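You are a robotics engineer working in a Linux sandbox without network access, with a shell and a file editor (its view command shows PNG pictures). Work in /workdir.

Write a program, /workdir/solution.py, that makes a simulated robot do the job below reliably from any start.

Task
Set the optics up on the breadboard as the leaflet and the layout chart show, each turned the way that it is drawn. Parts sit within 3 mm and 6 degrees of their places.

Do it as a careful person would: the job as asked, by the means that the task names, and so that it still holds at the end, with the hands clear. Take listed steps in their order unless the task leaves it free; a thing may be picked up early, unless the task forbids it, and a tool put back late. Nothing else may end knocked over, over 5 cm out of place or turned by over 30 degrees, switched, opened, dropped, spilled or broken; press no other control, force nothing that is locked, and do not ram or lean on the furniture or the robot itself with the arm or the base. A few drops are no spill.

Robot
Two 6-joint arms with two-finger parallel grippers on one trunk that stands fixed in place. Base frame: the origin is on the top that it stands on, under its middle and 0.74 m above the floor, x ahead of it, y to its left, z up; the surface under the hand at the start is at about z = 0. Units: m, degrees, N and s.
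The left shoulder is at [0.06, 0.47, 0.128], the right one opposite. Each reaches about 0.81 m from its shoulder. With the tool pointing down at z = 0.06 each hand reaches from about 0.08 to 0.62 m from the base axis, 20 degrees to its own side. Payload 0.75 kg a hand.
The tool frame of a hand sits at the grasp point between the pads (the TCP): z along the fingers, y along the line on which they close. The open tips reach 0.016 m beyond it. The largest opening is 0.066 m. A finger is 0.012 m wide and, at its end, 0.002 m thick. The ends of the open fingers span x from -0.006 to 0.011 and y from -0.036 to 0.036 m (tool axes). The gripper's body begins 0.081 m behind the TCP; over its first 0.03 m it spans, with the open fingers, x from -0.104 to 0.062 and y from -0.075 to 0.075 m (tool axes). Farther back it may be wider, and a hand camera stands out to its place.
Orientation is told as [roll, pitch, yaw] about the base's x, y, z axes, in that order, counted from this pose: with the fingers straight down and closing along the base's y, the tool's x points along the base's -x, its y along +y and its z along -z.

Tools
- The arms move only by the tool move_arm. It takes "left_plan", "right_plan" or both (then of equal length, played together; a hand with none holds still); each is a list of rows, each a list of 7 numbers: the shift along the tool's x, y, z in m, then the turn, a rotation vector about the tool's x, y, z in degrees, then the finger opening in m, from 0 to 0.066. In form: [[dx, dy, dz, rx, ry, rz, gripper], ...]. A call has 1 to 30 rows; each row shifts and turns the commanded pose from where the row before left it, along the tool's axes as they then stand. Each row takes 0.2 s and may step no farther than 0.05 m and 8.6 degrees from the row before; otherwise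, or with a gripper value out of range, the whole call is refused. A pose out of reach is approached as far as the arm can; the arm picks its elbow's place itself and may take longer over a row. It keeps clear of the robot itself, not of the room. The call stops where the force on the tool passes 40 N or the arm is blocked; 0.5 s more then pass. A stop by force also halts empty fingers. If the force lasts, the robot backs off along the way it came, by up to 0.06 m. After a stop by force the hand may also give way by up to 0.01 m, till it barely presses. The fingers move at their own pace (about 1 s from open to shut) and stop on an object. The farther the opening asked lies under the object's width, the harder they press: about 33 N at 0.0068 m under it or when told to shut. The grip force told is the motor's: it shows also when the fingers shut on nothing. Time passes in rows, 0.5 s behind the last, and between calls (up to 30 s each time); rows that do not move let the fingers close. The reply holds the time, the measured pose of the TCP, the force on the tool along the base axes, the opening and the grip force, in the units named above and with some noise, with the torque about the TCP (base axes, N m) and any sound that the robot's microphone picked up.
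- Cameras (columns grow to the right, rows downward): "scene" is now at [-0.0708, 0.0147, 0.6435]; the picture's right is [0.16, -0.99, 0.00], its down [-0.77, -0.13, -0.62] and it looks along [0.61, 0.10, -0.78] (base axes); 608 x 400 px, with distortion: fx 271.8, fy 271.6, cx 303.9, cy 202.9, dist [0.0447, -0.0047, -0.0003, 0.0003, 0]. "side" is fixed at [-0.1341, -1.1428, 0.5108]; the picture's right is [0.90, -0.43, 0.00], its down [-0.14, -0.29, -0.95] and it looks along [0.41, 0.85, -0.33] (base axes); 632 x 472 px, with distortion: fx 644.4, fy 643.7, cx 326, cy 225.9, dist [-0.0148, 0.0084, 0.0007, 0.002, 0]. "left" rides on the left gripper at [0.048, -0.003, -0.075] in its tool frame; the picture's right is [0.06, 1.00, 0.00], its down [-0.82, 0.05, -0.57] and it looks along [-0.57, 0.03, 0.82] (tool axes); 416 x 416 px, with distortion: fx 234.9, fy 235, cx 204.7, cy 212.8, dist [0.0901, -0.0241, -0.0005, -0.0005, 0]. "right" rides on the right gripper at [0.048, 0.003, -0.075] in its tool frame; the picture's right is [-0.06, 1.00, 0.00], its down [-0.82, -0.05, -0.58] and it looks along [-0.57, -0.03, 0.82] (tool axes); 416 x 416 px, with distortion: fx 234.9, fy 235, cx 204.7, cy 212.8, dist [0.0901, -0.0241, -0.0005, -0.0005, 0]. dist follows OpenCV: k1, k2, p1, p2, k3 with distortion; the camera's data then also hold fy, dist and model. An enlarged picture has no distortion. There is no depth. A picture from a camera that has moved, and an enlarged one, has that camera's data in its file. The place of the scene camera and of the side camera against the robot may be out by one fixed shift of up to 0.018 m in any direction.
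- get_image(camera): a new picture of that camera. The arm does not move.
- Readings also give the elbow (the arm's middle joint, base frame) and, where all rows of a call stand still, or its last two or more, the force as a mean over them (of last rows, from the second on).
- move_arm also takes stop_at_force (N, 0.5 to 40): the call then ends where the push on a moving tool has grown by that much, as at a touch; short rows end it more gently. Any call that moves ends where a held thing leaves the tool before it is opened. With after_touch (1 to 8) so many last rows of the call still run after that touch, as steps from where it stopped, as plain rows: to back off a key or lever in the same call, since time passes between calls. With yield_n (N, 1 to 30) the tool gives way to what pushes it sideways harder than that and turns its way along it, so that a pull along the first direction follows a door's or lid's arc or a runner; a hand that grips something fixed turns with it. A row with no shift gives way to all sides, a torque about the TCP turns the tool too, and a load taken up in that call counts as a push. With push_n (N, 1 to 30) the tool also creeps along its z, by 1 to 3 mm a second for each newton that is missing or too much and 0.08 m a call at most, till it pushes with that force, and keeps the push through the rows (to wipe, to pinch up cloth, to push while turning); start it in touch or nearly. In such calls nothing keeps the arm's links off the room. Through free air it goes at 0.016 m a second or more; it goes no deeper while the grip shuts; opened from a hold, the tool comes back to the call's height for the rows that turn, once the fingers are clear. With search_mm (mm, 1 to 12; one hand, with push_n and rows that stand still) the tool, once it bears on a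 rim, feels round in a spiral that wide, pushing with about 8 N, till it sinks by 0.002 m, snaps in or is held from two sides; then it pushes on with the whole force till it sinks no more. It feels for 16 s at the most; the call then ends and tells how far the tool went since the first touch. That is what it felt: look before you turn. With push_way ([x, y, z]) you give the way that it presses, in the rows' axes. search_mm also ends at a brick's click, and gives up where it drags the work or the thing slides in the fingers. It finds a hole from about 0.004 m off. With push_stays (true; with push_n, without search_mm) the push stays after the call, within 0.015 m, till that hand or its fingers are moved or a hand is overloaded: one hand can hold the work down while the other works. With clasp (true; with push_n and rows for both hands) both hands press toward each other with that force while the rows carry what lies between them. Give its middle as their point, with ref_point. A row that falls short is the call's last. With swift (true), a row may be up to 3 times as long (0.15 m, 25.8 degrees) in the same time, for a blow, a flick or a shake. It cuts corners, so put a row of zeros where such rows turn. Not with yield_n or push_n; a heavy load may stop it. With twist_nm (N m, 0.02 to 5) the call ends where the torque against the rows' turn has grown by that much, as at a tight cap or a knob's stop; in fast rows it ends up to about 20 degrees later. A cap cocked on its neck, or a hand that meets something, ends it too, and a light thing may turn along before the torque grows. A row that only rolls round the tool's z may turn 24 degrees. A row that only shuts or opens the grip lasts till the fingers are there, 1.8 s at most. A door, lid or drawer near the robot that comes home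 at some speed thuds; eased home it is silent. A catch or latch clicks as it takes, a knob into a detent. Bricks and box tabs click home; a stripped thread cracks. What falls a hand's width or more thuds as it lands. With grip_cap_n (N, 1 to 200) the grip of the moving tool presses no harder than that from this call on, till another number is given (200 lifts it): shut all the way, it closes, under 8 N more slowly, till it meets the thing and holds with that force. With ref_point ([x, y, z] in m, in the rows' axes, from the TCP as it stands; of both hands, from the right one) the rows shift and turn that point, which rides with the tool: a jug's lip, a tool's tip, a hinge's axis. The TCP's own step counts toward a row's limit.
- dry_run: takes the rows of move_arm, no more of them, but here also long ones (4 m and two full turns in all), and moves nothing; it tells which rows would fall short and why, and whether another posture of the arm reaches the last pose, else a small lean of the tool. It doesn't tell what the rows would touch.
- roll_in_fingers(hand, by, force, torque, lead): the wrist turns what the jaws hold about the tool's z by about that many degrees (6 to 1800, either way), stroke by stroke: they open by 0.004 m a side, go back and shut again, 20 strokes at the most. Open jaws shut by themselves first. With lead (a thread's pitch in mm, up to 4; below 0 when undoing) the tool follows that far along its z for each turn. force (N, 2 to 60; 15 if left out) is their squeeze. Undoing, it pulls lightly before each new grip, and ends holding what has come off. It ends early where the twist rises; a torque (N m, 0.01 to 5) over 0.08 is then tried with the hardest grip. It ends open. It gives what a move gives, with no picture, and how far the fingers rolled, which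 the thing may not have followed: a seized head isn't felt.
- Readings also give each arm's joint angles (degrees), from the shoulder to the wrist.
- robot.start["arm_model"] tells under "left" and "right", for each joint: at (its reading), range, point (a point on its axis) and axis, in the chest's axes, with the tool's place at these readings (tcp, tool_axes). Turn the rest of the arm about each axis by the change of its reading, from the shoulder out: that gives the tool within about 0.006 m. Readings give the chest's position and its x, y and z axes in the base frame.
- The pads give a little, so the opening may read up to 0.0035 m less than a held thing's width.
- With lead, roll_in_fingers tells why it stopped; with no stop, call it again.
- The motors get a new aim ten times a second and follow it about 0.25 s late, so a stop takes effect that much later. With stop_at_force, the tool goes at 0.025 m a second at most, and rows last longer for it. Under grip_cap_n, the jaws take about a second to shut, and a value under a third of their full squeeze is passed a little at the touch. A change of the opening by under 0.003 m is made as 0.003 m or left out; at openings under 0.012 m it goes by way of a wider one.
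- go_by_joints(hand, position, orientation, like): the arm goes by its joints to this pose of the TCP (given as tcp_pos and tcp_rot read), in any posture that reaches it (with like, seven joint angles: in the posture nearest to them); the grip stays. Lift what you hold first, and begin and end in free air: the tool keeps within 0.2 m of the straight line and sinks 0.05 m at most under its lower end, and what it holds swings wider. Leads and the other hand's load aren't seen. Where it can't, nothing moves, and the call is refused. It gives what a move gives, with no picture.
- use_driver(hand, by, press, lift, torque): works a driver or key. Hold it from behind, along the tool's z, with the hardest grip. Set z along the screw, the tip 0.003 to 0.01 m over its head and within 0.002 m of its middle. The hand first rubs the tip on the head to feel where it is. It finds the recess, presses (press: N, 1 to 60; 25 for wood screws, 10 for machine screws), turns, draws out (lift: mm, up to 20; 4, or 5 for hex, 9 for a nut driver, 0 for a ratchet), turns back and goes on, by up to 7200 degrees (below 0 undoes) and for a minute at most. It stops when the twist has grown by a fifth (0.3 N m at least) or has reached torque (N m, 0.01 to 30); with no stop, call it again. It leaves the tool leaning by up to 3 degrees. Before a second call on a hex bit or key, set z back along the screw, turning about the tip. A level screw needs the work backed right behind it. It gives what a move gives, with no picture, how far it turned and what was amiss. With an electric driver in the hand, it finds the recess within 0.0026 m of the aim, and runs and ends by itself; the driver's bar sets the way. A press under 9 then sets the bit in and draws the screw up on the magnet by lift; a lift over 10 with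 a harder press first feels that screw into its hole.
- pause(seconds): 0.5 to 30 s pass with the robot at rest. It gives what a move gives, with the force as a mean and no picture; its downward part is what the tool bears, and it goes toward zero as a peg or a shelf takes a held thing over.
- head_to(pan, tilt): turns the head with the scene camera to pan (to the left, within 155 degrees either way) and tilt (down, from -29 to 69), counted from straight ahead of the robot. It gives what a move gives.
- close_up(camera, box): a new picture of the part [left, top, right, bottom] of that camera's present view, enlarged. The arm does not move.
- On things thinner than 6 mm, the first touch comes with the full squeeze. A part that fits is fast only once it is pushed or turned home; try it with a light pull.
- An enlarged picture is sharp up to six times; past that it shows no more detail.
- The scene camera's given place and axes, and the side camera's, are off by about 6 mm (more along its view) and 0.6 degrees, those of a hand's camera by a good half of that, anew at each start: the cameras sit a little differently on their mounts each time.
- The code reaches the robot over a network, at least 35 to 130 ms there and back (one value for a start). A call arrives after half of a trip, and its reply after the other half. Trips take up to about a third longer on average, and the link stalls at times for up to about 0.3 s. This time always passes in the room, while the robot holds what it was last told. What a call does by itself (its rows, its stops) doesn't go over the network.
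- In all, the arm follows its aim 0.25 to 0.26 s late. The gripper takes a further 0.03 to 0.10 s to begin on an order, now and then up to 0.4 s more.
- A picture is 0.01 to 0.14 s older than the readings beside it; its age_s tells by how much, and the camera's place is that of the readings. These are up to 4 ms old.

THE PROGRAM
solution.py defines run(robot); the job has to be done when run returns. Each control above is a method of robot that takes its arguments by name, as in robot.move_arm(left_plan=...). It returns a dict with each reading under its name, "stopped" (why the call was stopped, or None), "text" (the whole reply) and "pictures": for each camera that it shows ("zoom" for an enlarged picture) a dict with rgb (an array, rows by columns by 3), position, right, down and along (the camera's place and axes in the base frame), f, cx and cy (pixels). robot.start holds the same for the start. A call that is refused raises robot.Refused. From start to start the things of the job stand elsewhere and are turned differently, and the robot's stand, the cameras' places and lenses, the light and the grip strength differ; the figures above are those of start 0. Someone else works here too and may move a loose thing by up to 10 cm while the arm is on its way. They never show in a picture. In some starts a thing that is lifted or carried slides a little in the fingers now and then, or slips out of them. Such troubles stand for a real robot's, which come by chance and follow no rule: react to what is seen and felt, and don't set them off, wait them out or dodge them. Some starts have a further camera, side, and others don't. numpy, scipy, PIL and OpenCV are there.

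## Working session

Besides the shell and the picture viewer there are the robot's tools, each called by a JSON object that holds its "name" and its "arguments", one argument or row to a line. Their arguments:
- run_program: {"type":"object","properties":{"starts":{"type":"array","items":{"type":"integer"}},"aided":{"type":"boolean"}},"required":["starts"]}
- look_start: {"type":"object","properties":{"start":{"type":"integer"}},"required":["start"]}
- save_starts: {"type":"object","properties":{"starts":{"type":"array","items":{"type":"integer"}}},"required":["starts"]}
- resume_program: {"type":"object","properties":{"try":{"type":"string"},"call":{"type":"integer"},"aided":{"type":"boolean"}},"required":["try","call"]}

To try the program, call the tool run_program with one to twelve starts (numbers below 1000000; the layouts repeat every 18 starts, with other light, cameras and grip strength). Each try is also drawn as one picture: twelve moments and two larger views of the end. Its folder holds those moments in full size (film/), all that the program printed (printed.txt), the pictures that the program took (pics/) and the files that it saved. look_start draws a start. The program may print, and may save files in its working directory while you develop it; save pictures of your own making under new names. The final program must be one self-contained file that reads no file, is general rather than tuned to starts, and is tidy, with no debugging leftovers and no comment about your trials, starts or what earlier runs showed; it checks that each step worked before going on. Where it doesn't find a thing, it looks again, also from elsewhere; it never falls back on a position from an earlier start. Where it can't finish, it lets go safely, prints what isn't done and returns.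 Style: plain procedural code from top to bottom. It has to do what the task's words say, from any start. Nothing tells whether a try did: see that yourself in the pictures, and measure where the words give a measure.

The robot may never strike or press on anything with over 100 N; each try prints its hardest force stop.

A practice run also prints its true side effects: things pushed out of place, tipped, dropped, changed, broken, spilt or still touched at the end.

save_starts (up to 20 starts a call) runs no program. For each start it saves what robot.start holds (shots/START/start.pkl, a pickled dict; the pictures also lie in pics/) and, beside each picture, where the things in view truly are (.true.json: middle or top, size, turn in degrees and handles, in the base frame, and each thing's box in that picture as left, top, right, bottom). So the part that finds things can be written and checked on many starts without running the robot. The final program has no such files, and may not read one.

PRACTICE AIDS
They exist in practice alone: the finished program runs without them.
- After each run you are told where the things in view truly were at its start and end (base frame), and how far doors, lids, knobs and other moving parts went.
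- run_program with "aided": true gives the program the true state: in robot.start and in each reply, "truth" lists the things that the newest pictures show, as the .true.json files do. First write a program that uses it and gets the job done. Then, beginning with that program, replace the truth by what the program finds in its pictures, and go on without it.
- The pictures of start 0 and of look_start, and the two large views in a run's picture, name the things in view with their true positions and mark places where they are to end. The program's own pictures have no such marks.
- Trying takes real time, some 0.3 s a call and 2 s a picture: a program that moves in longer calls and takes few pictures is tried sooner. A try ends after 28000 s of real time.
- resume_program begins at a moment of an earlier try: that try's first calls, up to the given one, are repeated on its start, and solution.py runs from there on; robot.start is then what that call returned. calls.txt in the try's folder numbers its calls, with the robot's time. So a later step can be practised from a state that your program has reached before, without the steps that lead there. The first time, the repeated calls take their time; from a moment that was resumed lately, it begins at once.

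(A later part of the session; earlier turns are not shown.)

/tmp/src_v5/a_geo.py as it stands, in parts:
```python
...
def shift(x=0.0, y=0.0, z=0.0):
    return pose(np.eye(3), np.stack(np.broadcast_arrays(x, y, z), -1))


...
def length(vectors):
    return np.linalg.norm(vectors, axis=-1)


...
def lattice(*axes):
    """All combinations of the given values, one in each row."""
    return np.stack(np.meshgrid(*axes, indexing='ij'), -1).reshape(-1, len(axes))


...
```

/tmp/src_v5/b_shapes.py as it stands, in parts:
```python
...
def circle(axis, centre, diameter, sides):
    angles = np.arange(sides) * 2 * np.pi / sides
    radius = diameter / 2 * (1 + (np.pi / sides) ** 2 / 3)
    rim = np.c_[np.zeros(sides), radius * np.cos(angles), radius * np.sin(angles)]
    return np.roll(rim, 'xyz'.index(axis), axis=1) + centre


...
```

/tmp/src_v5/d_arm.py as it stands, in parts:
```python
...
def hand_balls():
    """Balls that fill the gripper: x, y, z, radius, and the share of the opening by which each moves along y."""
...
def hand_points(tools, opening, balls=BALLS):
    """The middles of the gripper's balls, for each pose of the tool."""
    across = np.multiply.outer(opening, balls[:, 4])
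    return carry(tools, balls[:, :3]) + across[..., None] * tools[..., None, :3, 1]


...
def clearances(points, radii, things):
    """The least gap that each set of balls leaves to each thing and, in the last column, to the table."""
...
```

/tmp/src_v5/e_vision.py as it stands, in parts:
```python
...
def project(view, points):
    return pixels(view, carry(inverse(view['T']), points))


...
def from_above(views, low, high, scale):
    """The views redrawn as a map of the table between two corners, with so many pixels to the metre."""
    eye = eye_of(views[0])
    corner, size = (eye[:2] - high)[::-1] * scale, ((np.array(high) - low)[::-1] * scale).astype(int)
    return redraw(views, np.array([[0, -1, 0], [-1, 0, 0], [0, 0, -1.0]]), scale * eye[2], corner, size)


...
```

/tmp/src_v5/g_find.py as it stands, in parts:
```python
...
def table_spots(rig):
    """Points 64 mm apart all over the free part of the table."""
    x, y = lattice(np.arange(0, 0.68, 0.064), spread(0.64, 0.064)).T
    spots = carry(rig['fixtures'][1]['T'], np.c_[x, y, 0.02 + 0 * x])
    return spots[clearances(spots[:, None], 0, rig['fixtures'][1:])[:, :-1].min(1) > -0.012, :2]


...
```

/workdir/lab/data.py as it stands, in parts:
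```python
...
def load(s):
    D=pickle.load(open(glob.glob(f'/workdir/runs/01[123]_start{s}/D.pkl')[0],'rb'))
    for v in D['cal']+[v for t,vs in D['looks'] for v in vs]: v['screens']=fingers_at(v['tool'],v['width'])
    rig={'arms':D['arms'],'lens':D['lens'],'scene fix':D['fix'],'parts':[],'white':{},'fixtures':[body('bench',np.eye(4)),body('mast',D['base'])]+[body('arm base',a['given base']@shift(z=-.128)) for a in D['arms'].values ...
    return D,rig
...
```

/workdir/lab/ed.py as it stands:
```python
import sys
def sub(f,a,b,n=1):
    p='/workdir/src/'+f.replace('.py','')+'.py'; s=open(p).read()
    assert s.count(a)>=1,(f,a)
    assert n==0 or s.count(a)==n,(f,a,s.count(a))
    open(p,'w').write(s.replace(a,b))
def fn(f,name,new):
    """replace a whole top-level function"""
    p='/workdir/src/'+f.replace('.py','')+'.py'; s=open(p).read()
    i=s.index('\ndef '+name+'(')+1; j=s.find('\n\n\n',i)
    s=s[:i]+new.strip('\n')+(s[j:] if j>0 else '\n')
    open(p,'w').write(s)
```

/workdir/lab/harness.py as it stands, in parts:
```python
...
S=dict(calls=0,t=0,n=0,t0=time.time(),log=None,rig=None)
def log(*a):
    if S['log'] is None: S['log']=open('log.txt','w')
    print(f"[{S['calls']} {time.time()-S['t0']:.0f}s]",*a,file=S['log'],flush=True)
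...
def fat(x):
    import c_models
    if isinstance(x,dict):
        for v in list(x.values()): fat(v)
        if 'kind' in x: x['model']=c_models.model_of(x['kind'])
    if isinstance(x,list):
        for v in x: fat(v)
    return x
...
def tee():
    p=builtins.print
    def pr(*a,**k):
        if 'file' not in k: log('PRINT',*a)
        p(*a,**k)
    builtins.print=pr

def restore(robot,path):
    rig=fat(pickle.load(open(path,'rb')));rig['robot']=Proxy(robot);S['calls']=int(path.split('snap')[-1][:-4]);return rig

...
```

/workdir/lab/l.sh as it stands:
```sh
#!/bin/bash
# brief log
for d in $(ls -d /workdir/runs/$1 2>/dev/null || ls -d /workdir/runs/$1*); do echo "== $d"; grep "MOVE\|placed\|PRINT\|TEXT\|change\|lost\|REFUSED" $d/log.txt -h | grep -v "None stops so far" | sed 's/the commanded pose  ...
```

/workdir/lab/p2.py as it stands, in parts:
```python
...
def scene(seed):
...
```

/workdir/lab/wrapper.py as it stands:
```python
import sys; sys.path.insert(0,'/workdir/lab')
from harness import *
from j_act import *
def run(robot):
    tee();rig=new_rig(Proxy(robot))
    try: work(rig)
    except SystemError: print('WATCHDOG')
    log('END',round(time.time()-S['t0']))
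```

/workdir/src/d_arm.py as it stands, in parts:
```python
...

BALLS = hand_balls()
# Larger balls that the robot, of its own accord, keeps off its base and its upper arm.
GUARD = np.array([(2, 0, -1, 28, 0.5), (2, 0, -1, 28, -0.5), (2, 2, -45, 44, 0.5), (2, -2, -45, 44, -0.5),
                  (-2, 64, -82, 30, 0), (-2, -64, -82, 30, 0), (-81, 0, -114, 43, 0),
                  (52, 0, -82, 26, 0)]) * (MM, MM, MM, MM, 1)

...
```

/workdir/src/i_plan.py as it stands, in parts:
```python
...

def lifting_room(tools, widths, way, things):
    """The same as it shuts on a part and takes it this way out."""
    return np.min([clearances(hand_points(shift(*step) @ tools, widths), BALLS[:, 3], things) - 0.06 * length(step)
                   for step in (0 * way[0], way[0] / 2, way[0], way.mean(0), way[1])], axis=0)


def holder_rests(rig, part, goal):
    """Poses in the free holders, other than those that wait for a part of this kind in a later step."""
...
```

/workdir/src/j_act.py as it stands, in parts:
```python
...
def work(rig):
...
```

```bash
cd /workdir/lab; export OMP_NUM_THREADS=1 OPENBLAS_NUM_THREADS=1; cat > /tmp/e.py <<'E'
from ed import *
sub('d_arm',"""BALLS = hand_balls()
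""","""BALLS = hand_balls()
# Points along the inner edges of the fingers, which those balls round off.
FINGER_EDGES = np.array([(x, side * y, z, 0, side / 2) for side in (1, -1) for x0, x1 in ((-6, -19), (10, 17))
                         for x, y, z in np.linspace((x0, 1.2, 5), (x1, 4.9, -30), 6)]) * (MM, MM, MM, MM, 1)
""")
fn('i_plan','lifting_room','''
def lifting_room(tools, widths, way, things):
    """The same as it shuts on a part and takes it this way out."""
    lifted = [clearances(hand_points(shift(*step) @ tools, widths), BALLS[:, 3], things) - 0.06 * length(step)
              for step in (0 * way[0], way[0] / 2, way[0], way.mean(0), way[1])]
    return np.min([*lifted, clearances(hand_points(tools, widths, FINGER_EDGES), 0, things)], axis=0)
''')
E
PYTHONPATH=. python /tmp/e.py; python t1.py ../runs/033_start209/snap1037.pkl filter 0 2>&1 | awk 'NR<16 || /agree/ || !/tilt/'; grep -n "restore" -r /workdir/lab/*.py | head -3
```

```text
[[   2. -999.  -51.  -53.]
 [ 989.   10. -145.  104.]
 [ 145.  -50.  988.   13.]
 [   0.    0.    0. 1000.]]
finite [411 286]
finite [41 37]
left 315 1.9 w36 [ 0.   0.  18.9] [   0.    0. -100.] tilt 9.0 guard 309.0 None
left 314 2.1 w36 [ 0.   0.  22.9] [   0.    0. -100.] tilt 9.0 guard 308.0 None
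left 890 2.3 w36 [0.  0.  7.1] [   0.    0. -100.] tilt 9.0 guard 313.0 None
left 1467 2.7 w36 [ 0.   0.  25.4] [   0.    0. -100.] tilt 9.0 guard 308.0 None
left 1466 2.8 w36 [ 0.   0.  29.4] [   0.    0. -100.] tilt 9.0 guard 306.0 None
left 1470 3.1 w36 [-0.8  0.  29.5] [-26.   0. -97.] tilt 7.0 guard 318.0 None
left 799 3.2 w36 [-5.3  0.  11.2] [-26.   0. -97.] tilt 7.0 guard 317.0 None
left 1464 3.4 w36 [ 0.   0.  29.4] [   0.    0. -100.] tilt 9.0 guard 252.0 None
left 1949 3.4 w36 [-8.2  0.  11.2] [-26.   0. -97.] tilt 7.0 guard 273.0 None
   agree? left 290.3
   agree? left 297.4
3.9438748359680176 1 None
/workdir/lab/harness.py:74:def restore(robot,path):
```

```bash
cd /workdir; cat > lab/resume.sh <<'E'
#!/bin/bash
# resume.sh RUN CALL
cat > /workdir/solution.py <<F
import sys; sys.path.insert(0,'/workdir/lab')
from harness import *
from j_act import *
def run(robot):
    tee();rig=restore(robot,'/workdir/runs/$1/snap$2.pkl')
    try: work(rig)
    except SystemError: print('WATCHDOG')
    log('END',round(time.time()-S['t0']))
F
E
chmod +x lab/resume.sh; lab/resume.sh 033_start209 1037; sed -n '1036,1039p' runs/033_start209/calls.txt
```

```text
1036 1442.7 s go_by_joints
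1037 1442.8 s close_up
1038 1443.0 s close_up
1039 1443.2 s close_up
```

{"name": "resume_program", "arguments": {
  "try": "033_start209",
  "call": 1037
}}

```text
start 209: the program crashed; ended at 1443 s after 0 calls; force stops 0; side effects: none; picture: runs/034_start209/film.png
truly, at the start (base frame, m): fibre collimator middle [0.427, -0.028, 0.052], turned 84.0 degrees; half-wave plate middle [0.457, 0.262, 0.049], turned -166.0 degrees; brass iris middle [0.24, -0.122, 0.057], turned -166.0 degrees; silver mirror middle [0.38, 0.392, 0.019], turned 8.0 degrees; silver mirror middle [0.537, -0.153, 0.016], turned 163.0 degrees; silver mirror middle [0.362, 0.049, 0.029], turned 59.0 degrees; quarter-wave plate middle [0.382, -0.121, 0.053], turned 117.0 degrees; focusing lens middle [0.178, 0.329, 0.041], turned 23.0 degrees; red photodiode middle [0.517, 0.213, 0.047], turned 55.0 degrees; beam dump middle [0.537, -0.343, 0.039], turned 78.0 degrees; optical isolator middle [0.298, -0.503, 0.013], turned 164.0 degrees; splitter cube middle [0.474, 0.373, 0.015], turned -83.0 degrees; vapour cell middle [0.423, -0.474, 0.014], turned 8.0 degrees; magnetic shield middle [0.138, 0.138, 0.017], turned 81.0 degrees; filter block middle [0.524, -0.254, 0.018], turned 52.0 degrees; layout chart middle [0.671, -0.275, 0.133], turned -90.0 degrees
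truly, at the end (base frame, m): fibre collimator middle [0.46, 0.119, 0.06], turned 0.0 degrees; half-wave plate middle [0.46, -0.02, 0.061], turned 179.0 degrees; brass iris middle [0.46, -0.09, 0.065], turned 180.0 degrees; silver mirror middle [0.466, -0.225, 0.062], turned -135.0 degrees; silver mirror middle [0.537, -0.153, 0.016], turned 163.0 degrees; silver mirror middle [0.3, -0.226, 0.062], turned 135.0 degrees; quarter-wave plate middle [0.305, 0.024, 0.061], turned 177.0 degrees; focusing lens middle [0.36, -0.15, 0.061], turned 90.0 degrees; red photodiode middle [0.412, -0.15, 0.067], turned -90.0 degrees; beam dump middle [0.537, -0.343, 0.039], turned 78.0 degrees; optical isolator middle [0.46, 0.05, 0.083], turned -90.0 degrees; splitter cube middle [0.474, 0.373, 0.015], turned -83.0 degrees; vapour cell middle [0.423, -0.474, 0.014], turned 8.0 degrees; magnetic shield middle [0.138, 0.138, 0.017], turned 81.0 degrees; filter block middle [0.305, 0.049, 0.031], turned 0.0 degrees
Traceback (most recent call last):
  File "solution.py", line 6, in run
    try: work(rig)
         ~~~~^^^^^
  File "/workdir/src/j_act.py", line 385, in work
    goal = next_goal(rig)
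  File "/workdir/src/j_act.py", line 352, in next_goal
    return min(open_goals(rig), key=lambda goal: (goal['step'], rig['tries'][goal['name']] // 5), default=None)
  File "/workdir/src/j_act.py", line 352, in <lambda>
    return min(open_goals(rig), key=lambda goal: (goal['step'], rig['tries'][goal['name']] // 5), default=None)
                                                                ~~~~~~~~~~~~^^^^^^^^^^^^^^
KeyError: 'mirror at (-55, 175) mm'
```

```bash
cd /workdir; sed -i "s|    rig=fat(pickle.load(open(path,'rb')));rig\['robot'\]=Proxy(robot);|    import collections;rig=fat(pickle.load(open(path,'rb')));rig['tries']=collections.Counter(rig['tries']);rig['robot']=Proxy(robot);|" lab/harness.py; tail -9 lab/harness.py | head -3
```

```text
    builtins.print=pr

def restore(robot,path):
```

{"name": "resume_program", "arguments": {
  "try": "033_start209",
  "call": 1037
}}

```text
start 209: the program ran to its end; ended at 1787 s after 300 calls; force stops 0; side effects: none; picture: runs/035_start209/film.png
truly, at the start (base frame, m): fibre collimator middle [0.427, -0.028, 0.052], turned 84.0 degrees; half-wave plate middle [0.457, 0.262, 0.049], turned -166.0 degrees; brass iris middle [0.24, -0.122, 0.057], turned -166.0 degrees; silver mirror middle [0.38, 0.392, 0.019], turned 8.0 degrees; silver mirror middle [0.537, -0.153, 0.016], turned 163.0 degrees; silver mirror middle [0.362, 0.049, 0.029], turned 59.0 degrees; quarter-wave plate middle [0.382, -0.121, 0.053], turned 117.0 degrees; focusing lens middle [0.178, 0.329, 0.041], turned 23.0 degrees; red photodiode middle [0.517, 0.213, 0.047], turned 55.0 degrees; beam dump middle [0.537, -0.343, 0.039], turned 78.0 degrees; optical isolator middle [0.298, -0.503, 0.013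], turned 164.0 degrees; splitter cube middle [0.474, 0.373, 0.015], turned -83.0 degrees; vapour cell middle [0.423, -0.474, 0.014], turned 8.0 degrees; magnetic shield middle [0.138, 0.138, 0.017], turned 81.0 degrees; filter block middle [0.524, -0.254, 0.018], turned 52.0 degrees; layout chart middle [0.671, -0.275, 0.133], turned -90.0 degrees
truly, at the end (base frame, m): fibre collimator middle [0.46, 0.119, 0.06], turned 0.0 degrees; half-wave plate middle [0.46, -0.02, 0.061], turned 179.0 degrees; brass iris middle [0.46, -0.09, 0.065], turned 180.0 degrees; silver mirror middle [0.466, -0.225, 0.062], turned -135.0 degrees; silver mirror middle [0.305, 0.133, 0.062], turned 0.0 degrees; silver mirror middle [0.3, -0.226, 0.062], turned 135.0 degrees; quarter-wave plate middle [0.305, 0.024, 0.061], turned 179.0 degrees; focusing lens middle [0.36, -0.15, 0.061], turned 90.0 degrees; red photodiode middle [0.412, -0.15, 0.067], turned -90.0 degrees; beam dump middle [0.25, -0.15, 0.06], turned 90.0 degrees; optical isolator middle [0.46, 0.05, 0.083], turned -90.0 degrees; splitter cube middle [0.305, -0.15, 0.083], turned -89.0 degrees; vapour cell middle [0.305, -0.058, 0.083], turned 90.0 degrees; magnetic shield middle [0.305, -0.057, 0.085], turned -90.0 degrees; filter block middle [0.305, 0.074, 0.083], turned 0.0 degrees
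All parts are set up as the chart shows.
```

```bash
cd /workdir; lab/l.sh 035_start209; grep -B1 " home " runs/035_start209/log.txt | cut -c1-160
```

```text
== /workdir/runs/035_start209
[1042 6s] change quarter-wave plate 0.051
[1042 6s] filter left 3.9/1 w36 9>0 to [-55. 125. 64.8] => [ 0.2 -0.1 -0.3 0.2 -0.8 -0.2]
[1082 27s] change quarter-wave plate 0.055
[1082 32s] mirror right 7.7/2 w38 21>21 to [-251.1 -86.2 14.5] up-0.15 => [-0.4 -0.1 -0.7 0.2 0.5 -1.3]
[1116 56s] mirror left 4.1/1 w38 54>45 to [-55. 175. 20.] => [-0.3 0.4 -0.1 0.2 0. 0.1]
[1161 80s] vapour cell right 2.2/1 w25 0>0 to [-55. -8. 68.7] => [-0.4 0.7 -0.3 -0. -0.1 -0. ]
[1206 104s] beam dump right 2.0/1 w31 0>0 to [-112. -100. 20.] => [ 0.2 0.2 0.6 0.2 -0.4 -0.2]
[1252 129s] splitter cube left 3.0/1 w30 45>45 to [ -55. -100. 67.7] => [ 0.6 -0.2 -0.5 -0.3 -0.1 1. ]
[1295 152s] shield left 2.4/1 w41 29>30 to [-55. -8. 67.8] => [-0.5 0.4 0.5 0.4 -0.3 0. ]
[1337 174s] PRINT All parts are set up as the chart shows.
[1068 22s] grip filter share 0.58 score 47 [-0.  -0.   0.  -0.1  0.1 -0.1] [-0.3 -0.2  0.2 -0.5  0.8 -0.2] 1
[1068 22s] home True [ 0.5  0.1  0.1  0.1 -1.1 -0. ]
--
[1147 73s] grip mirror share 0.80 score 254 [ 1.   0.4  0.6  0.4 -1.2 -0.1] [0. 0. 0. 0. 0. 0.] 9
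[1147 73s] home True [ 0.7  0.5  1.1  0.1 -1.8 -0. ]
--
[1192 97s] grip vapour cell share 0.71 score 103 [ 0.  -0.   0.2  0.   0.2 -0. ] [-0.   0.   0.   0.   0.1  0. ] -2
[1192 97s] home True [-0.5  0.7  0.5 -0.1 -0.5  0. ]
--
[1238 121s] grip beam dump share 0.66 score 197 [ 0.1 -0.1  0.  -0.  -0.   0. ] [ 0.  -0.1  0.  -0.1 -0.   0.1] -2
[1238 121s] home True [-0.1  0.1  0.3  0.1 -0.   0. ]
--
[1281 145s] grip splitter cube share 0.68 score 125 [0.  0.4 0.1 0.2 0.1 0.3] [0. 0. 0. 0. 0. 0.] 6
[1281 145s] home True [-0.1  0.3  0.1  0.4  0.9  0.7]
--
[1323 168s] grip shield share 0.85 score 112 [-0.1  0.1 -0.1 -0.   0.   0.2] [ 0.1 -0.5 -0.2 -1.  -0.6  0.2] -5
[1323 168s] home True [-1.1 -0.5  0.9 -1.   0.5  0.2]
```

```bash
cd /workdir; cp lab/wrapper.py solution.py
```

```text
(no output)
```

{"name": "run_program", "arguments": {
  "starts": [300,301,302,303,304,305]
}}

```text
start 300: the program ran to its end; ended at 1766 s after 1305 calls; force stops 0; side effects: none; picture: runs/036_start300/film.png
truly, at the start (base frame, m): fibre collimator middle [0.397, -0.186, 0.052], turned 105.0 degrees; half-wave plate middle [0.187, 0.061, 0.041], turned -18.0 degrees; brass iris middle [0.474, -0.458, 0.045], turned 20.0 degrees; silver mirror middle [0.484, 0.214, 0.026], turned 118.0 degrees; silver mirror middle [0.297, -0.301, 0.024], turned -136.0 degrees; silver mirror middle [0.26, 0.349, 0.024], turned 65.0 degrees; quarter-wave plate middle [0.348, -0.069, 0.053], turned 28.0 degrees; focusing lens middle [0.346, 0.12, 0.053], turned 131.0 degrees; red photodiode middle [0.383, 0.005, 0.025], turned 92.0 degrees; beam dump middle [0.423, -0.038, 0.052], turned 83.0 degrees; optical isolator middle [0.128, -0.285, 0.013], turned 101.0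 degrees; splitter cube middle [0.175, 0.276, 0.015], turned -117.0 degrees; vapour cell middle [0.212, -0.396, 0.014], turned -12.0 degrees; magnetic shield middle [0.092, 0.276, 0.017], turned -12.0 degrees; filter block middle [0.252, -0.475, 0.018], turned -46.0 degrees; layout chart middle [0.637, -0.221, 0.133], turned -96.0 degrees
truly, at the end (base frame, m): fibre collimator middle [0.46, 0.17, 0.06], turned 0.0 degrees; half-wave plate middle [0.46, 0.03, 0.061], turned -1.0 degrees; brass iris middle [0.46, -0.04, 0.065], turned 0.0 degrees; silver mirror middle [0.305, 0.183, 0.062], turned 0.0 degrees; silver mirror middle [0.466, -0.175, 0.062], turned -135.0 degrees; silver mirror middle [0.3, -0.176, 0.062], turned 136.0 degrees; quarter-wave plate middle [0.305, 0.074, 0.061], turned 1.0 degrees; focusing lens middle [0.36, -0.1, 0.061], turned 90.0 degrees; red photodiode middle [0.412, -0.1, 0.067], turned -90.0 degrees; beam dump middle [0.25, -0.1, 0.06], turned 90.0 degrees; optical isolator middle [0.46, 0.101, 0.083], turned -90.0 degrees; splitter cube middle [0.305, -0.099, 0.083], turned -90.0 degrees; vapour cell middle [0.305, -0.007, 0.083], turned -90.0 degrees; magnetic shield middle [0.305, -0.007, 0.085], turned 90.0 degrees; filter block middle [0.305, 0.125, 0.083], turned -180.0 degrees
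All parts are set up as the chart shows.

start 301: the program ran to its end; ended at 1351 s after 997 calls; force stops 0; side effects: none; picture: runs/036_start301/film.png
truly, at the start (base frame, m): fibre collimator middle [0.092, -0.33, 0.039], turned 116.0 degrees; half-wave plate middle [0.241, 0.244, 0.053], turned -76.0 degrees; brass iris middle [0.442, -0.148, 0.045], turned -109.0 degrees; silver mirror middle [0.328, 0.329, 0.017], turned -91.0 degrees; silver mirror middle [0.436, -0.265, 0.019], turned 156.0 degrees; silver mirror middle [0.305, 0.134, 0.029], turned 137.0 degrees; quarter-wave plate middle [0.339, 0.015, 0.053], turned -28.0 degrees; focusing lens middle [0.137, 0.154, 0.053], turned -137.0 degrees; red photodiode middle [0.111, 0.067, 0.047], turned 157.0 degrees; beam dump middle [0.259, -0.156, 0.047], turned -136.0 degrees; optical isolator middle [0.11, -0.144, 0.013], turned -2.0 degrees; splitter cube middle [0.433, 0.358, 0.015], turned 142.0 degrees; vapour cell middle [0.295, -0.346, 0.014], turned 95.0 degrees; magnetic shield middle [0.249, 0.607, 0.017], turned 170.0 degrees; filter block middle [0.424, -0.054, 0.018], turned 89.0 degrees; layout chart middle [0.569, -0.125, 0.133], turned -90.0 degrees
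truly, at the end (base frame, m): fibre collimator middle [0.36, 0.269, 0.06], turned 0.0 degrees; half-wave plate middle [0.36, 0.13, 0.061], turned -2.0 degrees; brass iris middle [0.36, 0.06, 0.065], turned -1.0 degrees; silver mirror middle [0.2, -0.075, 0.062], turned 135.0 degrees; silver mirror middle [0.365, -0.076, 0.062], turned -135.0 degrees; silver mirror middle [0.205, 0.282, 0.062], turned 0.0 degrees; quarter-wave plate middle [0.205, 0.174, 0.061], turned -1.0 degrees; focusing lens middle [0.26, 0.0, 0.061], turned 90.0 degrees; red photodiode middle [0.311, 0.0, 0.067], turned -90.0 degrees; beam dump middle [0.15, 0.0, 0.06], turned 90.0 degrees; optical isolator middle [0.359, 0.201, 0.083], turned -90.0 degrees; splitter cube middle [0.205, 0.0, 0.083], turned 90.0 degrees; vapour cell middle [0.205, 0.092, 0.083], turned -90.0 degrees; magnetic shield middle [0.205, 0.091, 0.085], turned -90.0 degrees; filter block middle [0.205, 0.224, 0.083], turned -180.0 degrees; leaflet middle [0.569, 0.325, 0.133], turned -90.0 degrees
All parts are set up as the chart shows.

start 302: the program ran to its end; ended at 1805 s after 1371 calls; force stops 0; side effects: none; picture: runs/036_start302/film.png
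truly, at the start (base frame, m): fibre collimator middle [0.167, -0.263, 0.039], turned -176.0 degrees; half-wave plate middle [0.453, 0.461, 0.041], turned 114.0 degrees; brass iris middle [0.312, -0.381, 0.045], turned 150.0 degrees; silver mirror middle [0.255, 0.068, 0.029], turned 65.0 degrees; silver mirror middle [0.423, 0.011, 0.029], turned 8.0 degrees; silver mirror middle [0.52, 0.476, 0.019], turned -162.0 degrees; quarter-wave plate middle [0.461, -0.085, 0.053], turned 26.0 degrees; focusing lens middle [0.369, 0.236, 0.053], turned 141.0 degrees; red photodiode middle [0.273, 0.206, 0.059], turned 52.0 degrees; beam dump middle [0.188, -0.381, 0.039], turned -70.0 degrees; optical isolator middle [0.255, -0.461, 0.013], turned -127.0 degrees; splitter cube middle [0.345, 0.532, 0.015], turned 27.0 degrees; vapour cell middle [0.433, -0.458, 0.014], turned 37.0 degrees; magnetic shield middle [0.492, 0.57, 0.017], turned 108.0 degrees; filter block middle [0.43, -0.339, 0.018], turned -139.0 degrees; leaflet middle [0.669, 0.275, 0.133], turned -90.0 degrees
truly, at the end (base frame, m): fibre collimator middle [0.46, 0.219, 0.06], turned 0.0 degrees; half-wave plate middle [0.46, 0.08, 0.061], turned 0.0 degrees; brass iris middle [0.46, 0.01, 0.065], turned -1.0 degrees; silver mirror middle [0.299, -0.125, 0.062], turned 135.0 degrees; silver mirror middle [0.305, 0.233, 0.062], turned 0.0 degrees; silver mirror middle [0.466, -0.125, 0.062], turned -135.0 degrees; quarter-wave plate middle [0.305, 0.124, 0.061], turned 0.0 degrees; focusing lens middle [0.36, -0.05, 0.061], turned 90.0 degrees; red photodiode middle [0.411, -0.05, 0.067], turned -90.0 degrees; beam dump middle [0.25, -0.05, 0.06], turned 90.0 degrees; optical isolator middle [0.46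, 0.15, 0.083], turned -90.0 degrees; splitter cube middle [0.305, -0.05, 0.083], turned 90.0 degrees; vapour cell middle [0.305, 0.042, 0.083], turned 90.0 degrees; magnetic shield middle [0.304, 0.041, 0.085], turned -90.0 degrees; filter block middle [0.305, 0.174, 0.083], turned -179.0 degrees
Setback: the right arm stopped in row 9 (right hand): the held thing left the tool; the commanded pose is now the measured one.
Setback: the isolator has slipped out of the fingers.
Setback: the lens is not where it was.
Setback: the mirror does not go in.
Setback: the mirror has slipped out of the fingers.
All parts are set up as the chart shows.

start 303: the program ran to its end; ended at 1283 s after 1028 calls; force stops 0; side effects: none; picture: runs/036_start303/film.png
truly, at the start (base frame, m): fibre collimator middle [0.322, -0.362, 0.047], turned -177.0 degrees; half-wave plate middle [0.485, 0.199, 0.041], turned 54.0 degrees; brass iris middle [0.338, -0.167, 0.022], turned 175.0 degrees; silver mirror middle [0.302, 0.025, 0.029], turned 152.0 degrees; silver mirror middle [0.372, -0.061, 0.029], turned -111.0 degrees; silver mirror middle [0.217, 0.232, 0.017], turned -89.0 degrees; quarter-wave plate middle [0.481, -0.428, 0.041], turned -96.0 degrees; focusing lens middle [0.207, 0.043, 0.053], turned -159.0 degrees; red photodiode middle [0.284, 0.491, 0.047], turned -103.0 degrees; beam dump middle [0.397, -0.489, 0.039], turned -36.0 degrees; optical isolator middle [0.276, -0.455, 0.013], turned 40.0 degrees; splitter cube middle [0.106, 0.317, 0.015], turned 140.0 degrees; vapour cell middle [0.121, -0.283, 0.014], turned 33.0 degrees; magnetic shield middle [0.128, 0.171, 0.017], turned -130.0 degrees; filter block middle [0.477, -0.295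, 0.018], turned 62.0 degrees; leaflet middle [0.619, 0.225, 0.133], turned -90.0 degrees
truly, at the end (base frame, m): fibre collimator middle [0.41, 0.17, 0.06], turned 0.0 degrees; half-wave plate middle [0.41, 0.03, 0.061], turned -1.0 degrees; brass iris middle [0.41, -0.04, 0.065], turned 0.0 degrees; silver mirror middle [0.25, -0.175, 0.062], turned 135.0 degrees; silver mirror middle [0.415, -0.176, 0.062], turned -135.0 degrees; silver mirror middle [0.255, 0.182, 0.062], turned 0.0 degrees; quarter-wave plate middle [0.255, 0.074, 0.061], turned -1.0 degrees; focusing lens middle [0.31, -0.1, 0.061], turned 90.0 degrees; red photodiode middle [0.361, -0.1, 0.067], turned -90.0 degrees; beam dump middle [0.199, -0.1, 0.06], turned 90.0 degrees; optical isolator middle [0.41, 0.1, 0.083], turned -90.0 degrees; splitter cube middle [0.255, -0.099, 0.083], turned -90.0 degrees; vapour cell middle [0.255, -0.008, 0.083], turned 90.0 degrees; magnetic shield middle [0.255, -0.008, 0.085], turned 90.0 degrees; filter block middle [0.255, 0.125, 0.083], turned -180.0 degrees
All parts are set up as the chart shows.

start 304: the program ran to its end; ended at 2568 s after 1791 calls; force stops 0; side effects: none; picture: runs/036_start304/film.png
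truly, at the start (base frame, m): fibre collimator middle [0.311, -0.337, 0.039], turned -1.0 degrees; half-wave plate middle [0.34, 0.317, 0.041], turned 105.0 degrees; brass iris middle [0.279, -0.274, 0.045], turned 170.0 degrees; silver mirror middle [0.369, 0.407, 0.024], turned 109.0 degrees; silver mirror middle [0.294, -0.478, 0.019], turned 21.0 degrees; silver mirror middle [0.484, 0.459, 0.019], turned 47.0 degrees; quarter-wave plate middle [0.433, -0.025, 0.053], turned 89.0 degrees; focusing lens middle [0.241, 0.587, 0.041], turned -124.0 degrees; red photodiode middle [0.444, 0.08, 0.059], turned 2.0 degrees; beam dump middle [0.464, -0.402, 0.039], turned -142.0 degrees; optical isolator middle [0.058, -0.245, 0.013], turned 137.0 degrees; splitter cube middle [0.11, 0.621, 0.015], turned -93.0 degrees; vapour cell middle [0.056, -0.111, 0.014], turned 11.0 degrees; magnetic shield middle [0.357, 0.562, 0.017], turned 54.0 degrees; filter block middle [0.055, -0.338, 0.018], turned -43.0 degrees; layout chart middle [0.608, -0.133, 0.133], turned -88.0 degrees
truly, at the end (base frame, m): fibre collimator middle [0.409, 0.269, 0.06], turned 0.0 degrees; half-wave plate middle [0.409, 0.13, 0.061], turned 179.0 degrees; brass iris middle [0.41, 0.06, 0.065], turned 1.0 degrees; silver mirror middle [0.369, 0.407, 0.024], turned 109.0 degrees; silver mirror middle [0.415, -0.075, 0.062], turned -136.0 degrees; silver mirror middle [0.249, -0.076, 0.062], turned 135.0 degrees; quarter-wave plate middle [0.433, -0.025, 0.053], turned 89.0 degrees; focusing lens middle [0.414, 0.711, 0.014], turned -102.0 degrees; red photodiode middle [0.362, 0.0, 0.067], turned -90.0 degrees; beam dump middle [0.464, -0.402, 0.039], turned -142.0 degrees; optical isolator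 middle [0.41, 0.2, 0.083], turned -90.0 degrees; splitter cube middle [0.11, 0.621, 0.015], turned -93.0 degrees; vapour cell middle [0.056, -0.111, 0.014], turned 11.0 degrees; magnetic shield middle [0.357, 0.562, 0.017], turned 54.0 degrees; filter block middle [0.055, -0.338, 0.018], turned -43.0 degrees; leaflet middle [0.604, 0.346, 0.133], turned -91.0 degrees
Setback: the left arm stopped in row 10 (left hand): the held thing left the tool; the commanded pose is now the measured one.
Setback: the lens has slipped out of the fingers.
Setback: no lens is in sight.
Setback: no lens is in sight.
Setback: no lens is in sight.
Setback: no lens is in sight.
Setback: no lens is in sight.
Setback: no lens is in sight.
Setback: no lens is in sight.
Setback: no lens is in sight.
Setback: no lens is in sight.
Setback: no lens is in sight.
Setback: no lens is in sight.
Setback: no lens is in sight.
Not done: lens at (0, -100) mm; quarter-wave plate at (-55, 75) mm; filter at (-55, 125) mm; mirror at (-55, 175) mm; vapour cell at (-55, -8) mm; beam dump at (-112, -100) mm; splitter cube at (-55, -100) mm; shield at (-55, -8) mm.

start 305: the program ran to its end; ended at 1577 s after 1276 calls; force stops 0; side effects: none; picture: runs/036_start305/film.png
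truly, at the start (base frame, m): fibre collimator middle [0.52, -0.328, 0.039], turned -167.0 degrees; half-wave plate middle [0.209, 0.192, 0.041], turned 34.0 degrees; brass iris middle [0.542, -0.233, 0.045], turned 91.0 degrees; silver mirror middle [0.481, 0.358, 0.022], turned 73.0 degrees; silver mirror middle [0.332, -0.191, 0.023], turned -114.0 degrees; silver mirror middle [0.284, 0.424, 0.019], turned 115.0 degrees; quarter-wave plate middle [0.52, -0.395, 0.041], turned 121.0 degrees; focusing lens middle [0.269, 0.143, 0.053], turned -19.0 degrees; red photodiode middle [0.344, 0.147, 0.059], turned -164.0 degrees; beam dump middle [0.419, 0.048, 0.052], turned 2.0 degrees; optical isolator middle [0.097, -0.149, 0.013], turned 98.0 degrees; splitter cube middle [0.431, 0.49, 0.015], turned 91.0 degrees; vapour cell middle [0.166, -0.269, 0.014], turned 125.0 degrees; magnetic shield middle [0.26, 0.562, 0.017], turned -75.0 degrees; filter block middle [0.214, -0.441, 0.018], turned 162.0 degrees; layout chart middle [0.669, -0.175, 0.133], turned -90.0 degrees
truly, at the end (base frame, m): fibre collimator middle [0.46, 0.219, 0.06], turned 0.0 degrees; half-wave plate middle [0.46, 0.081, 0.061], turned 2.0 degrees; brass iris middle [0.46, 0.011, 0.065], turned 179.0 degrees; silver mirror middle [0.3, -0.125, 0.062], turned 135.0 degrees; silver mirror middle [0.305, 0.233, 0.062], turned 0.0 degrees; silver mirror middle [0.465, -0.125, 0.062], turned -135.0 degrees; quarter-wave plate middle [0.305, 0.124, 0.061], turned -180.0 degrees; focusing lens middle [0.36, -0.05, 0.061], turned -90.0 degrees; red photodiode middle [0.412, -0.05, 0.067], turned -90.0 degrees; beam dump middle [0.249, -0.05, 0.06], turned 91.0 degrees; optical isolator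 middle [0.46, 0.15, 0.083], turned -90.0 degrees; splitter cube middle [0.305, -0.05, 0.083], turned 90.0 degrees; vapour cell middle [0.305, 0.042, 0.083], turned -90.0 degrees; magnetic shield middle [0.305, 0.042, 0.085], turned -90.0 degrees; filter block middle [0.305, 0.174, 0.083], turned 179.0 degrees
Setback: the right arm stopped in row 18 (right hand): the held thing left the tool; the commanded pose is now the measured one.
Setback: the isolator has slipped out of the fingers.
Setback: the right arm stopped in row 5 (right hand): the held thing left the tool; the commanded pose is now the measured one.
Setback: the fibre collimator has slipped out of the fingers.
Setback: the left arm stopped in row 4 (left hand): the held thing left the tool; the commanded pose is now the measured one.
Setback: the mirror has slipped out of the fingers.
Setback: the left arm stopped in row 4 (left hand): the held thing left the tool; the commanded pose is now the measured one.
Setback: the mirror has slipped out of the fingers.
All parts are set up as the chart shows.
```

```bash
cd /workdir; lab/l.sh 036_start304 | head -30; ls runs/036_start304/film; python - <<'E'
import cv2,glob,numpy as np
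f=sorted(glob.glob('/workdir/runs/036_start304/pics/*scene.png'));print(f[:3])
a=cv2.imread(f[0]);a=cv2.resize(a,None,fx=2,fy=2,interpolation=cv2.INTER_CUBIC)
cv2.imwrite('/tmp/m.png',a)
E
```

```text
== /workdir/runs/036_start304
[192 317s] iris right 3.6/1 w37 37>37 to [100. -40. 20.] => [ 0.1 -0.4 0.4 -0.1 0.1 0.7]
[235 344s] half-wave plate left 2.0/1 w37 0>0 to [100. 30. 20.] => [ 0.1 -0.2 -0.3 -0.3 -0.2 -1. ]
[279 374s] isolator right 4.0/2 w26 0>0 to [-190. -140. 0.] => [ 1.8 0.6 -0.3 -0. 0. -0.1]
[312 396s] isolator left 2.0/1 w26 0>0 to [100. 100. 69.6] => [-0.4 0.5 -0.6 0.3 0.3 0.1]
[353 417s] fibre collimator right 4.0/2 w34 0>0 to [-112. -100. 20.] => [-0.2 0.3 -0.2 -0. 0.1 0.1]
[394 440s] fibre collimator left 2.0/1 w34 0>0 to [100. 170. 20.] => [-0. -0.3 -0. -0. 0. -0.6]
[439 464s] lens left 2.2/1 w37 15>15 to [ 0. -100. 20.]
[454 471s] TEXT move_arm stopped in row 10 (left hand): the held thing left the tool; 
[454 471s] PRINT Setback: the left arm stopped in row 10 (left hand): the held thing left the tool; 
[455 471s] PRINT Setback: the lens has slipped out of the fingers.
[545 605s] PRINT Setback: no lens is in sight.
[632 733s] PRINT Setback: no lens is in sight.
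[742 923s] photodiode left 5.0/2 w30 15>15 to [ 0. -100. 20.] => [ 0.4 0.1 -0.1 0. -0. -0. ]
[790 953s] photodiode right 2.5/1 w30 30>30 to [ 52. -100. 20.] => [-0.2 -0.2 0. 0. 0.1 0.1]
[834 1075s] mirror right 6.2/2 w16 46>45 to [ -88. -340. 15.2] => [-0. 0.5 1. 0.1 0. 0.6]
[878 1176s] mirror right 2.6/1 w38 0>0 to [ 100. -170. 20.] => [-0.2 0.2 0.2 0.1 0.1 -0.6]
[922 1256s] mirror left 7.6/2 w40 12>38 to [-225.9 0.6 17.9] up0.00 => [ 1.5 0.5 1.1 0.1 -0.2 -0. ]
[962 1317s] mirror left 3.8/1 w16 45>45 to [ -55. -170. 20.] => [-0.1 -0.4 -0.6 0.2 0.2 0.3]
[1089 1437s] PRINT Setback: no lens is in sight.
[1167 1523s] PRINT Setback: no lens is in sight.
[1254 1625s] PRINT Setback: no lens is in sight.
[1332 1720s] PRINT Setback: no lens is in sight.
[1410 1808s] PRINT Setback: no lens is in sight.
[1485 1890s] PRINT Setback: no lens is in sight.
[1560 1976s] PRINT Setback: no lens is in sight.
[1638 2062s] PRINT Setback: no lens is in sight.
[1713 2146s] PRINT Setback: no lens is in sight.
[1791 2230s] PRINT Setback: no lens is in sight.
[1791 2230s] PRINT Not done: lens at (0, -100) mm; quarter-wave plate at (-55, 75) mm; filter at (-55, 125) mm; mirror at (-55, 175) mm; vapour cell a
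00_0s.png
01_42s.png
02_106s.png
03_238s.png
04_373s.png
05_576s.png
06_843s.png
07_1044s.png
08_1296s.png
09_1692s.png
10_2112s.png
11_2568s.png
['/workdir/runs/036_start304/pics/000_scene.png', '/workdir/runs/036_start304/pics/007_scene.png']
```

View /workdir/runs/036_start304/film.png

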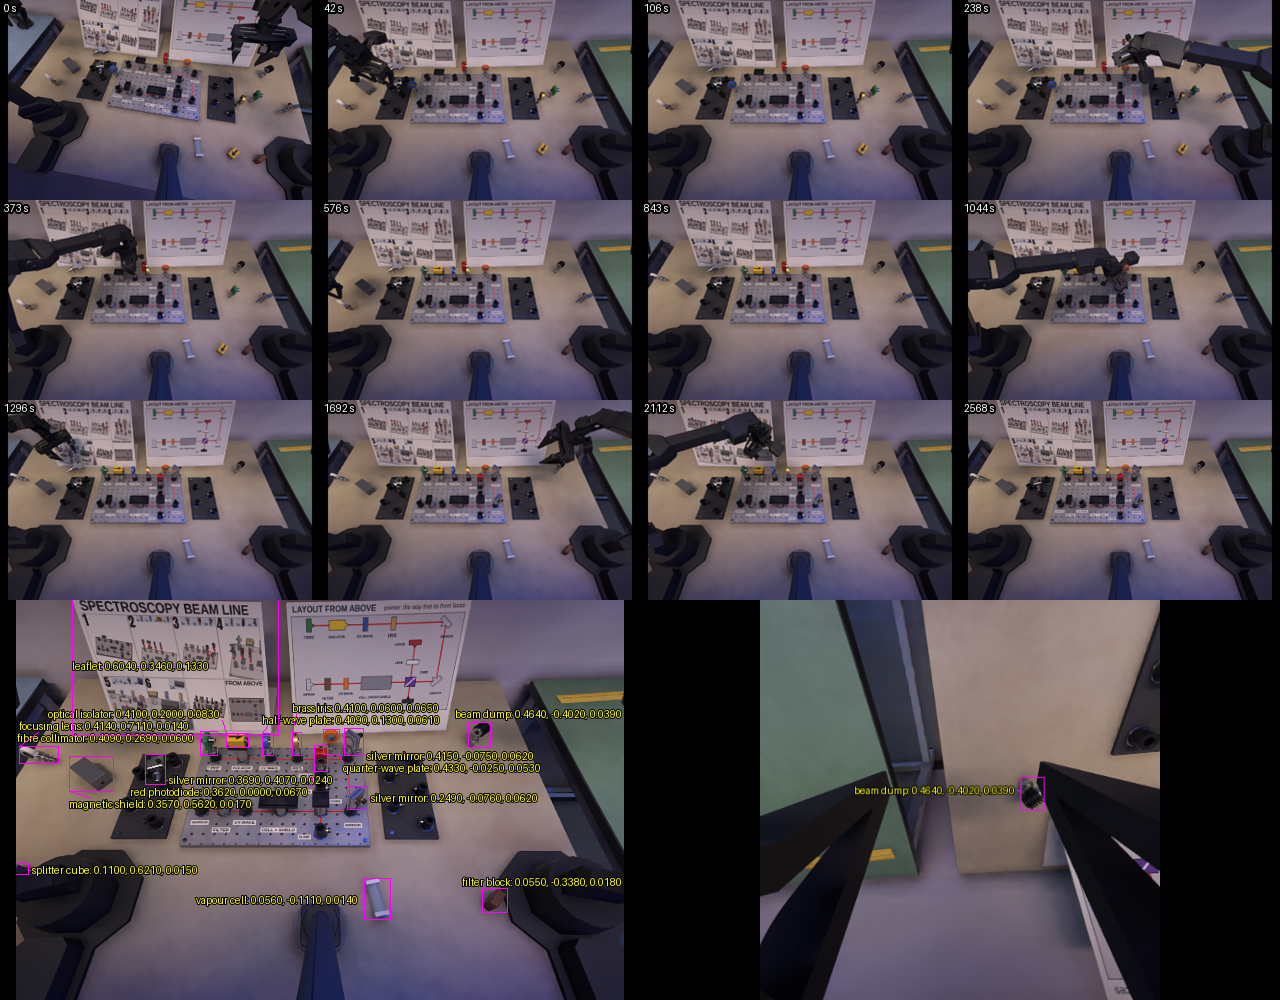

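```bash
cd /workdir/lab; export OMP_NUM_THREADS=1 OPENBLAS_NUM_THREADS=1; cat > /tmp/r3.py <<'E'
import sys,pickle,glob
sys.path.insert(0,'/workdir/lab')
from harness import *
from j_act import *
imgs=[]
for s in (300,301,302,303,304,305):
    f=sorted(glob.glob(f'/workdir/runs/036_start{s}/snap*'),key=lambda s:int(s.split('snap')[-1][:-4]))[0]
    rig=fat(pickle.load(open(f,'rb')))
    v=from_above([rig['lens']],(-0.6,-0.95),(0.6,0.95),330);I=v['rgb'].copy()
    for x,y in lattice(np.arange(-.5,.51,.1),np.arange(-.9,.91,.1)):
        u=project(v,np.array([x,y,0]));cv2.circle(I,tuple(int(k) for k in u),1+(abs(x)<.01 or abs(y)<.01),(0,255,0),-1)
    for x,y in table_spots(rig):
        u=project(v,np.array([x,y,0]));cv2.circle(I,tuple(int(k) for k in u),1,(255,0,0),-1)
    cv2.putText(I,f"{s} {rig['fixtures'][1]['T'][:2,3].round(2)*100}",(3,14),0,.5,(255,255,0),1);imgs.append(I)
h=min(i.shape[0] for i in imgs);w=min(i.shape[1] for i in imgs);imgs=[i[:h,:w] for i in imgs]
cv2.imwrite('/tmp/m.png',np.vstack([np.hstack(imgs[i:i+2]) for i in (0,2,4)])[...,::-1])
E
python /tmp/r3.py
```

```text
(no output)
```

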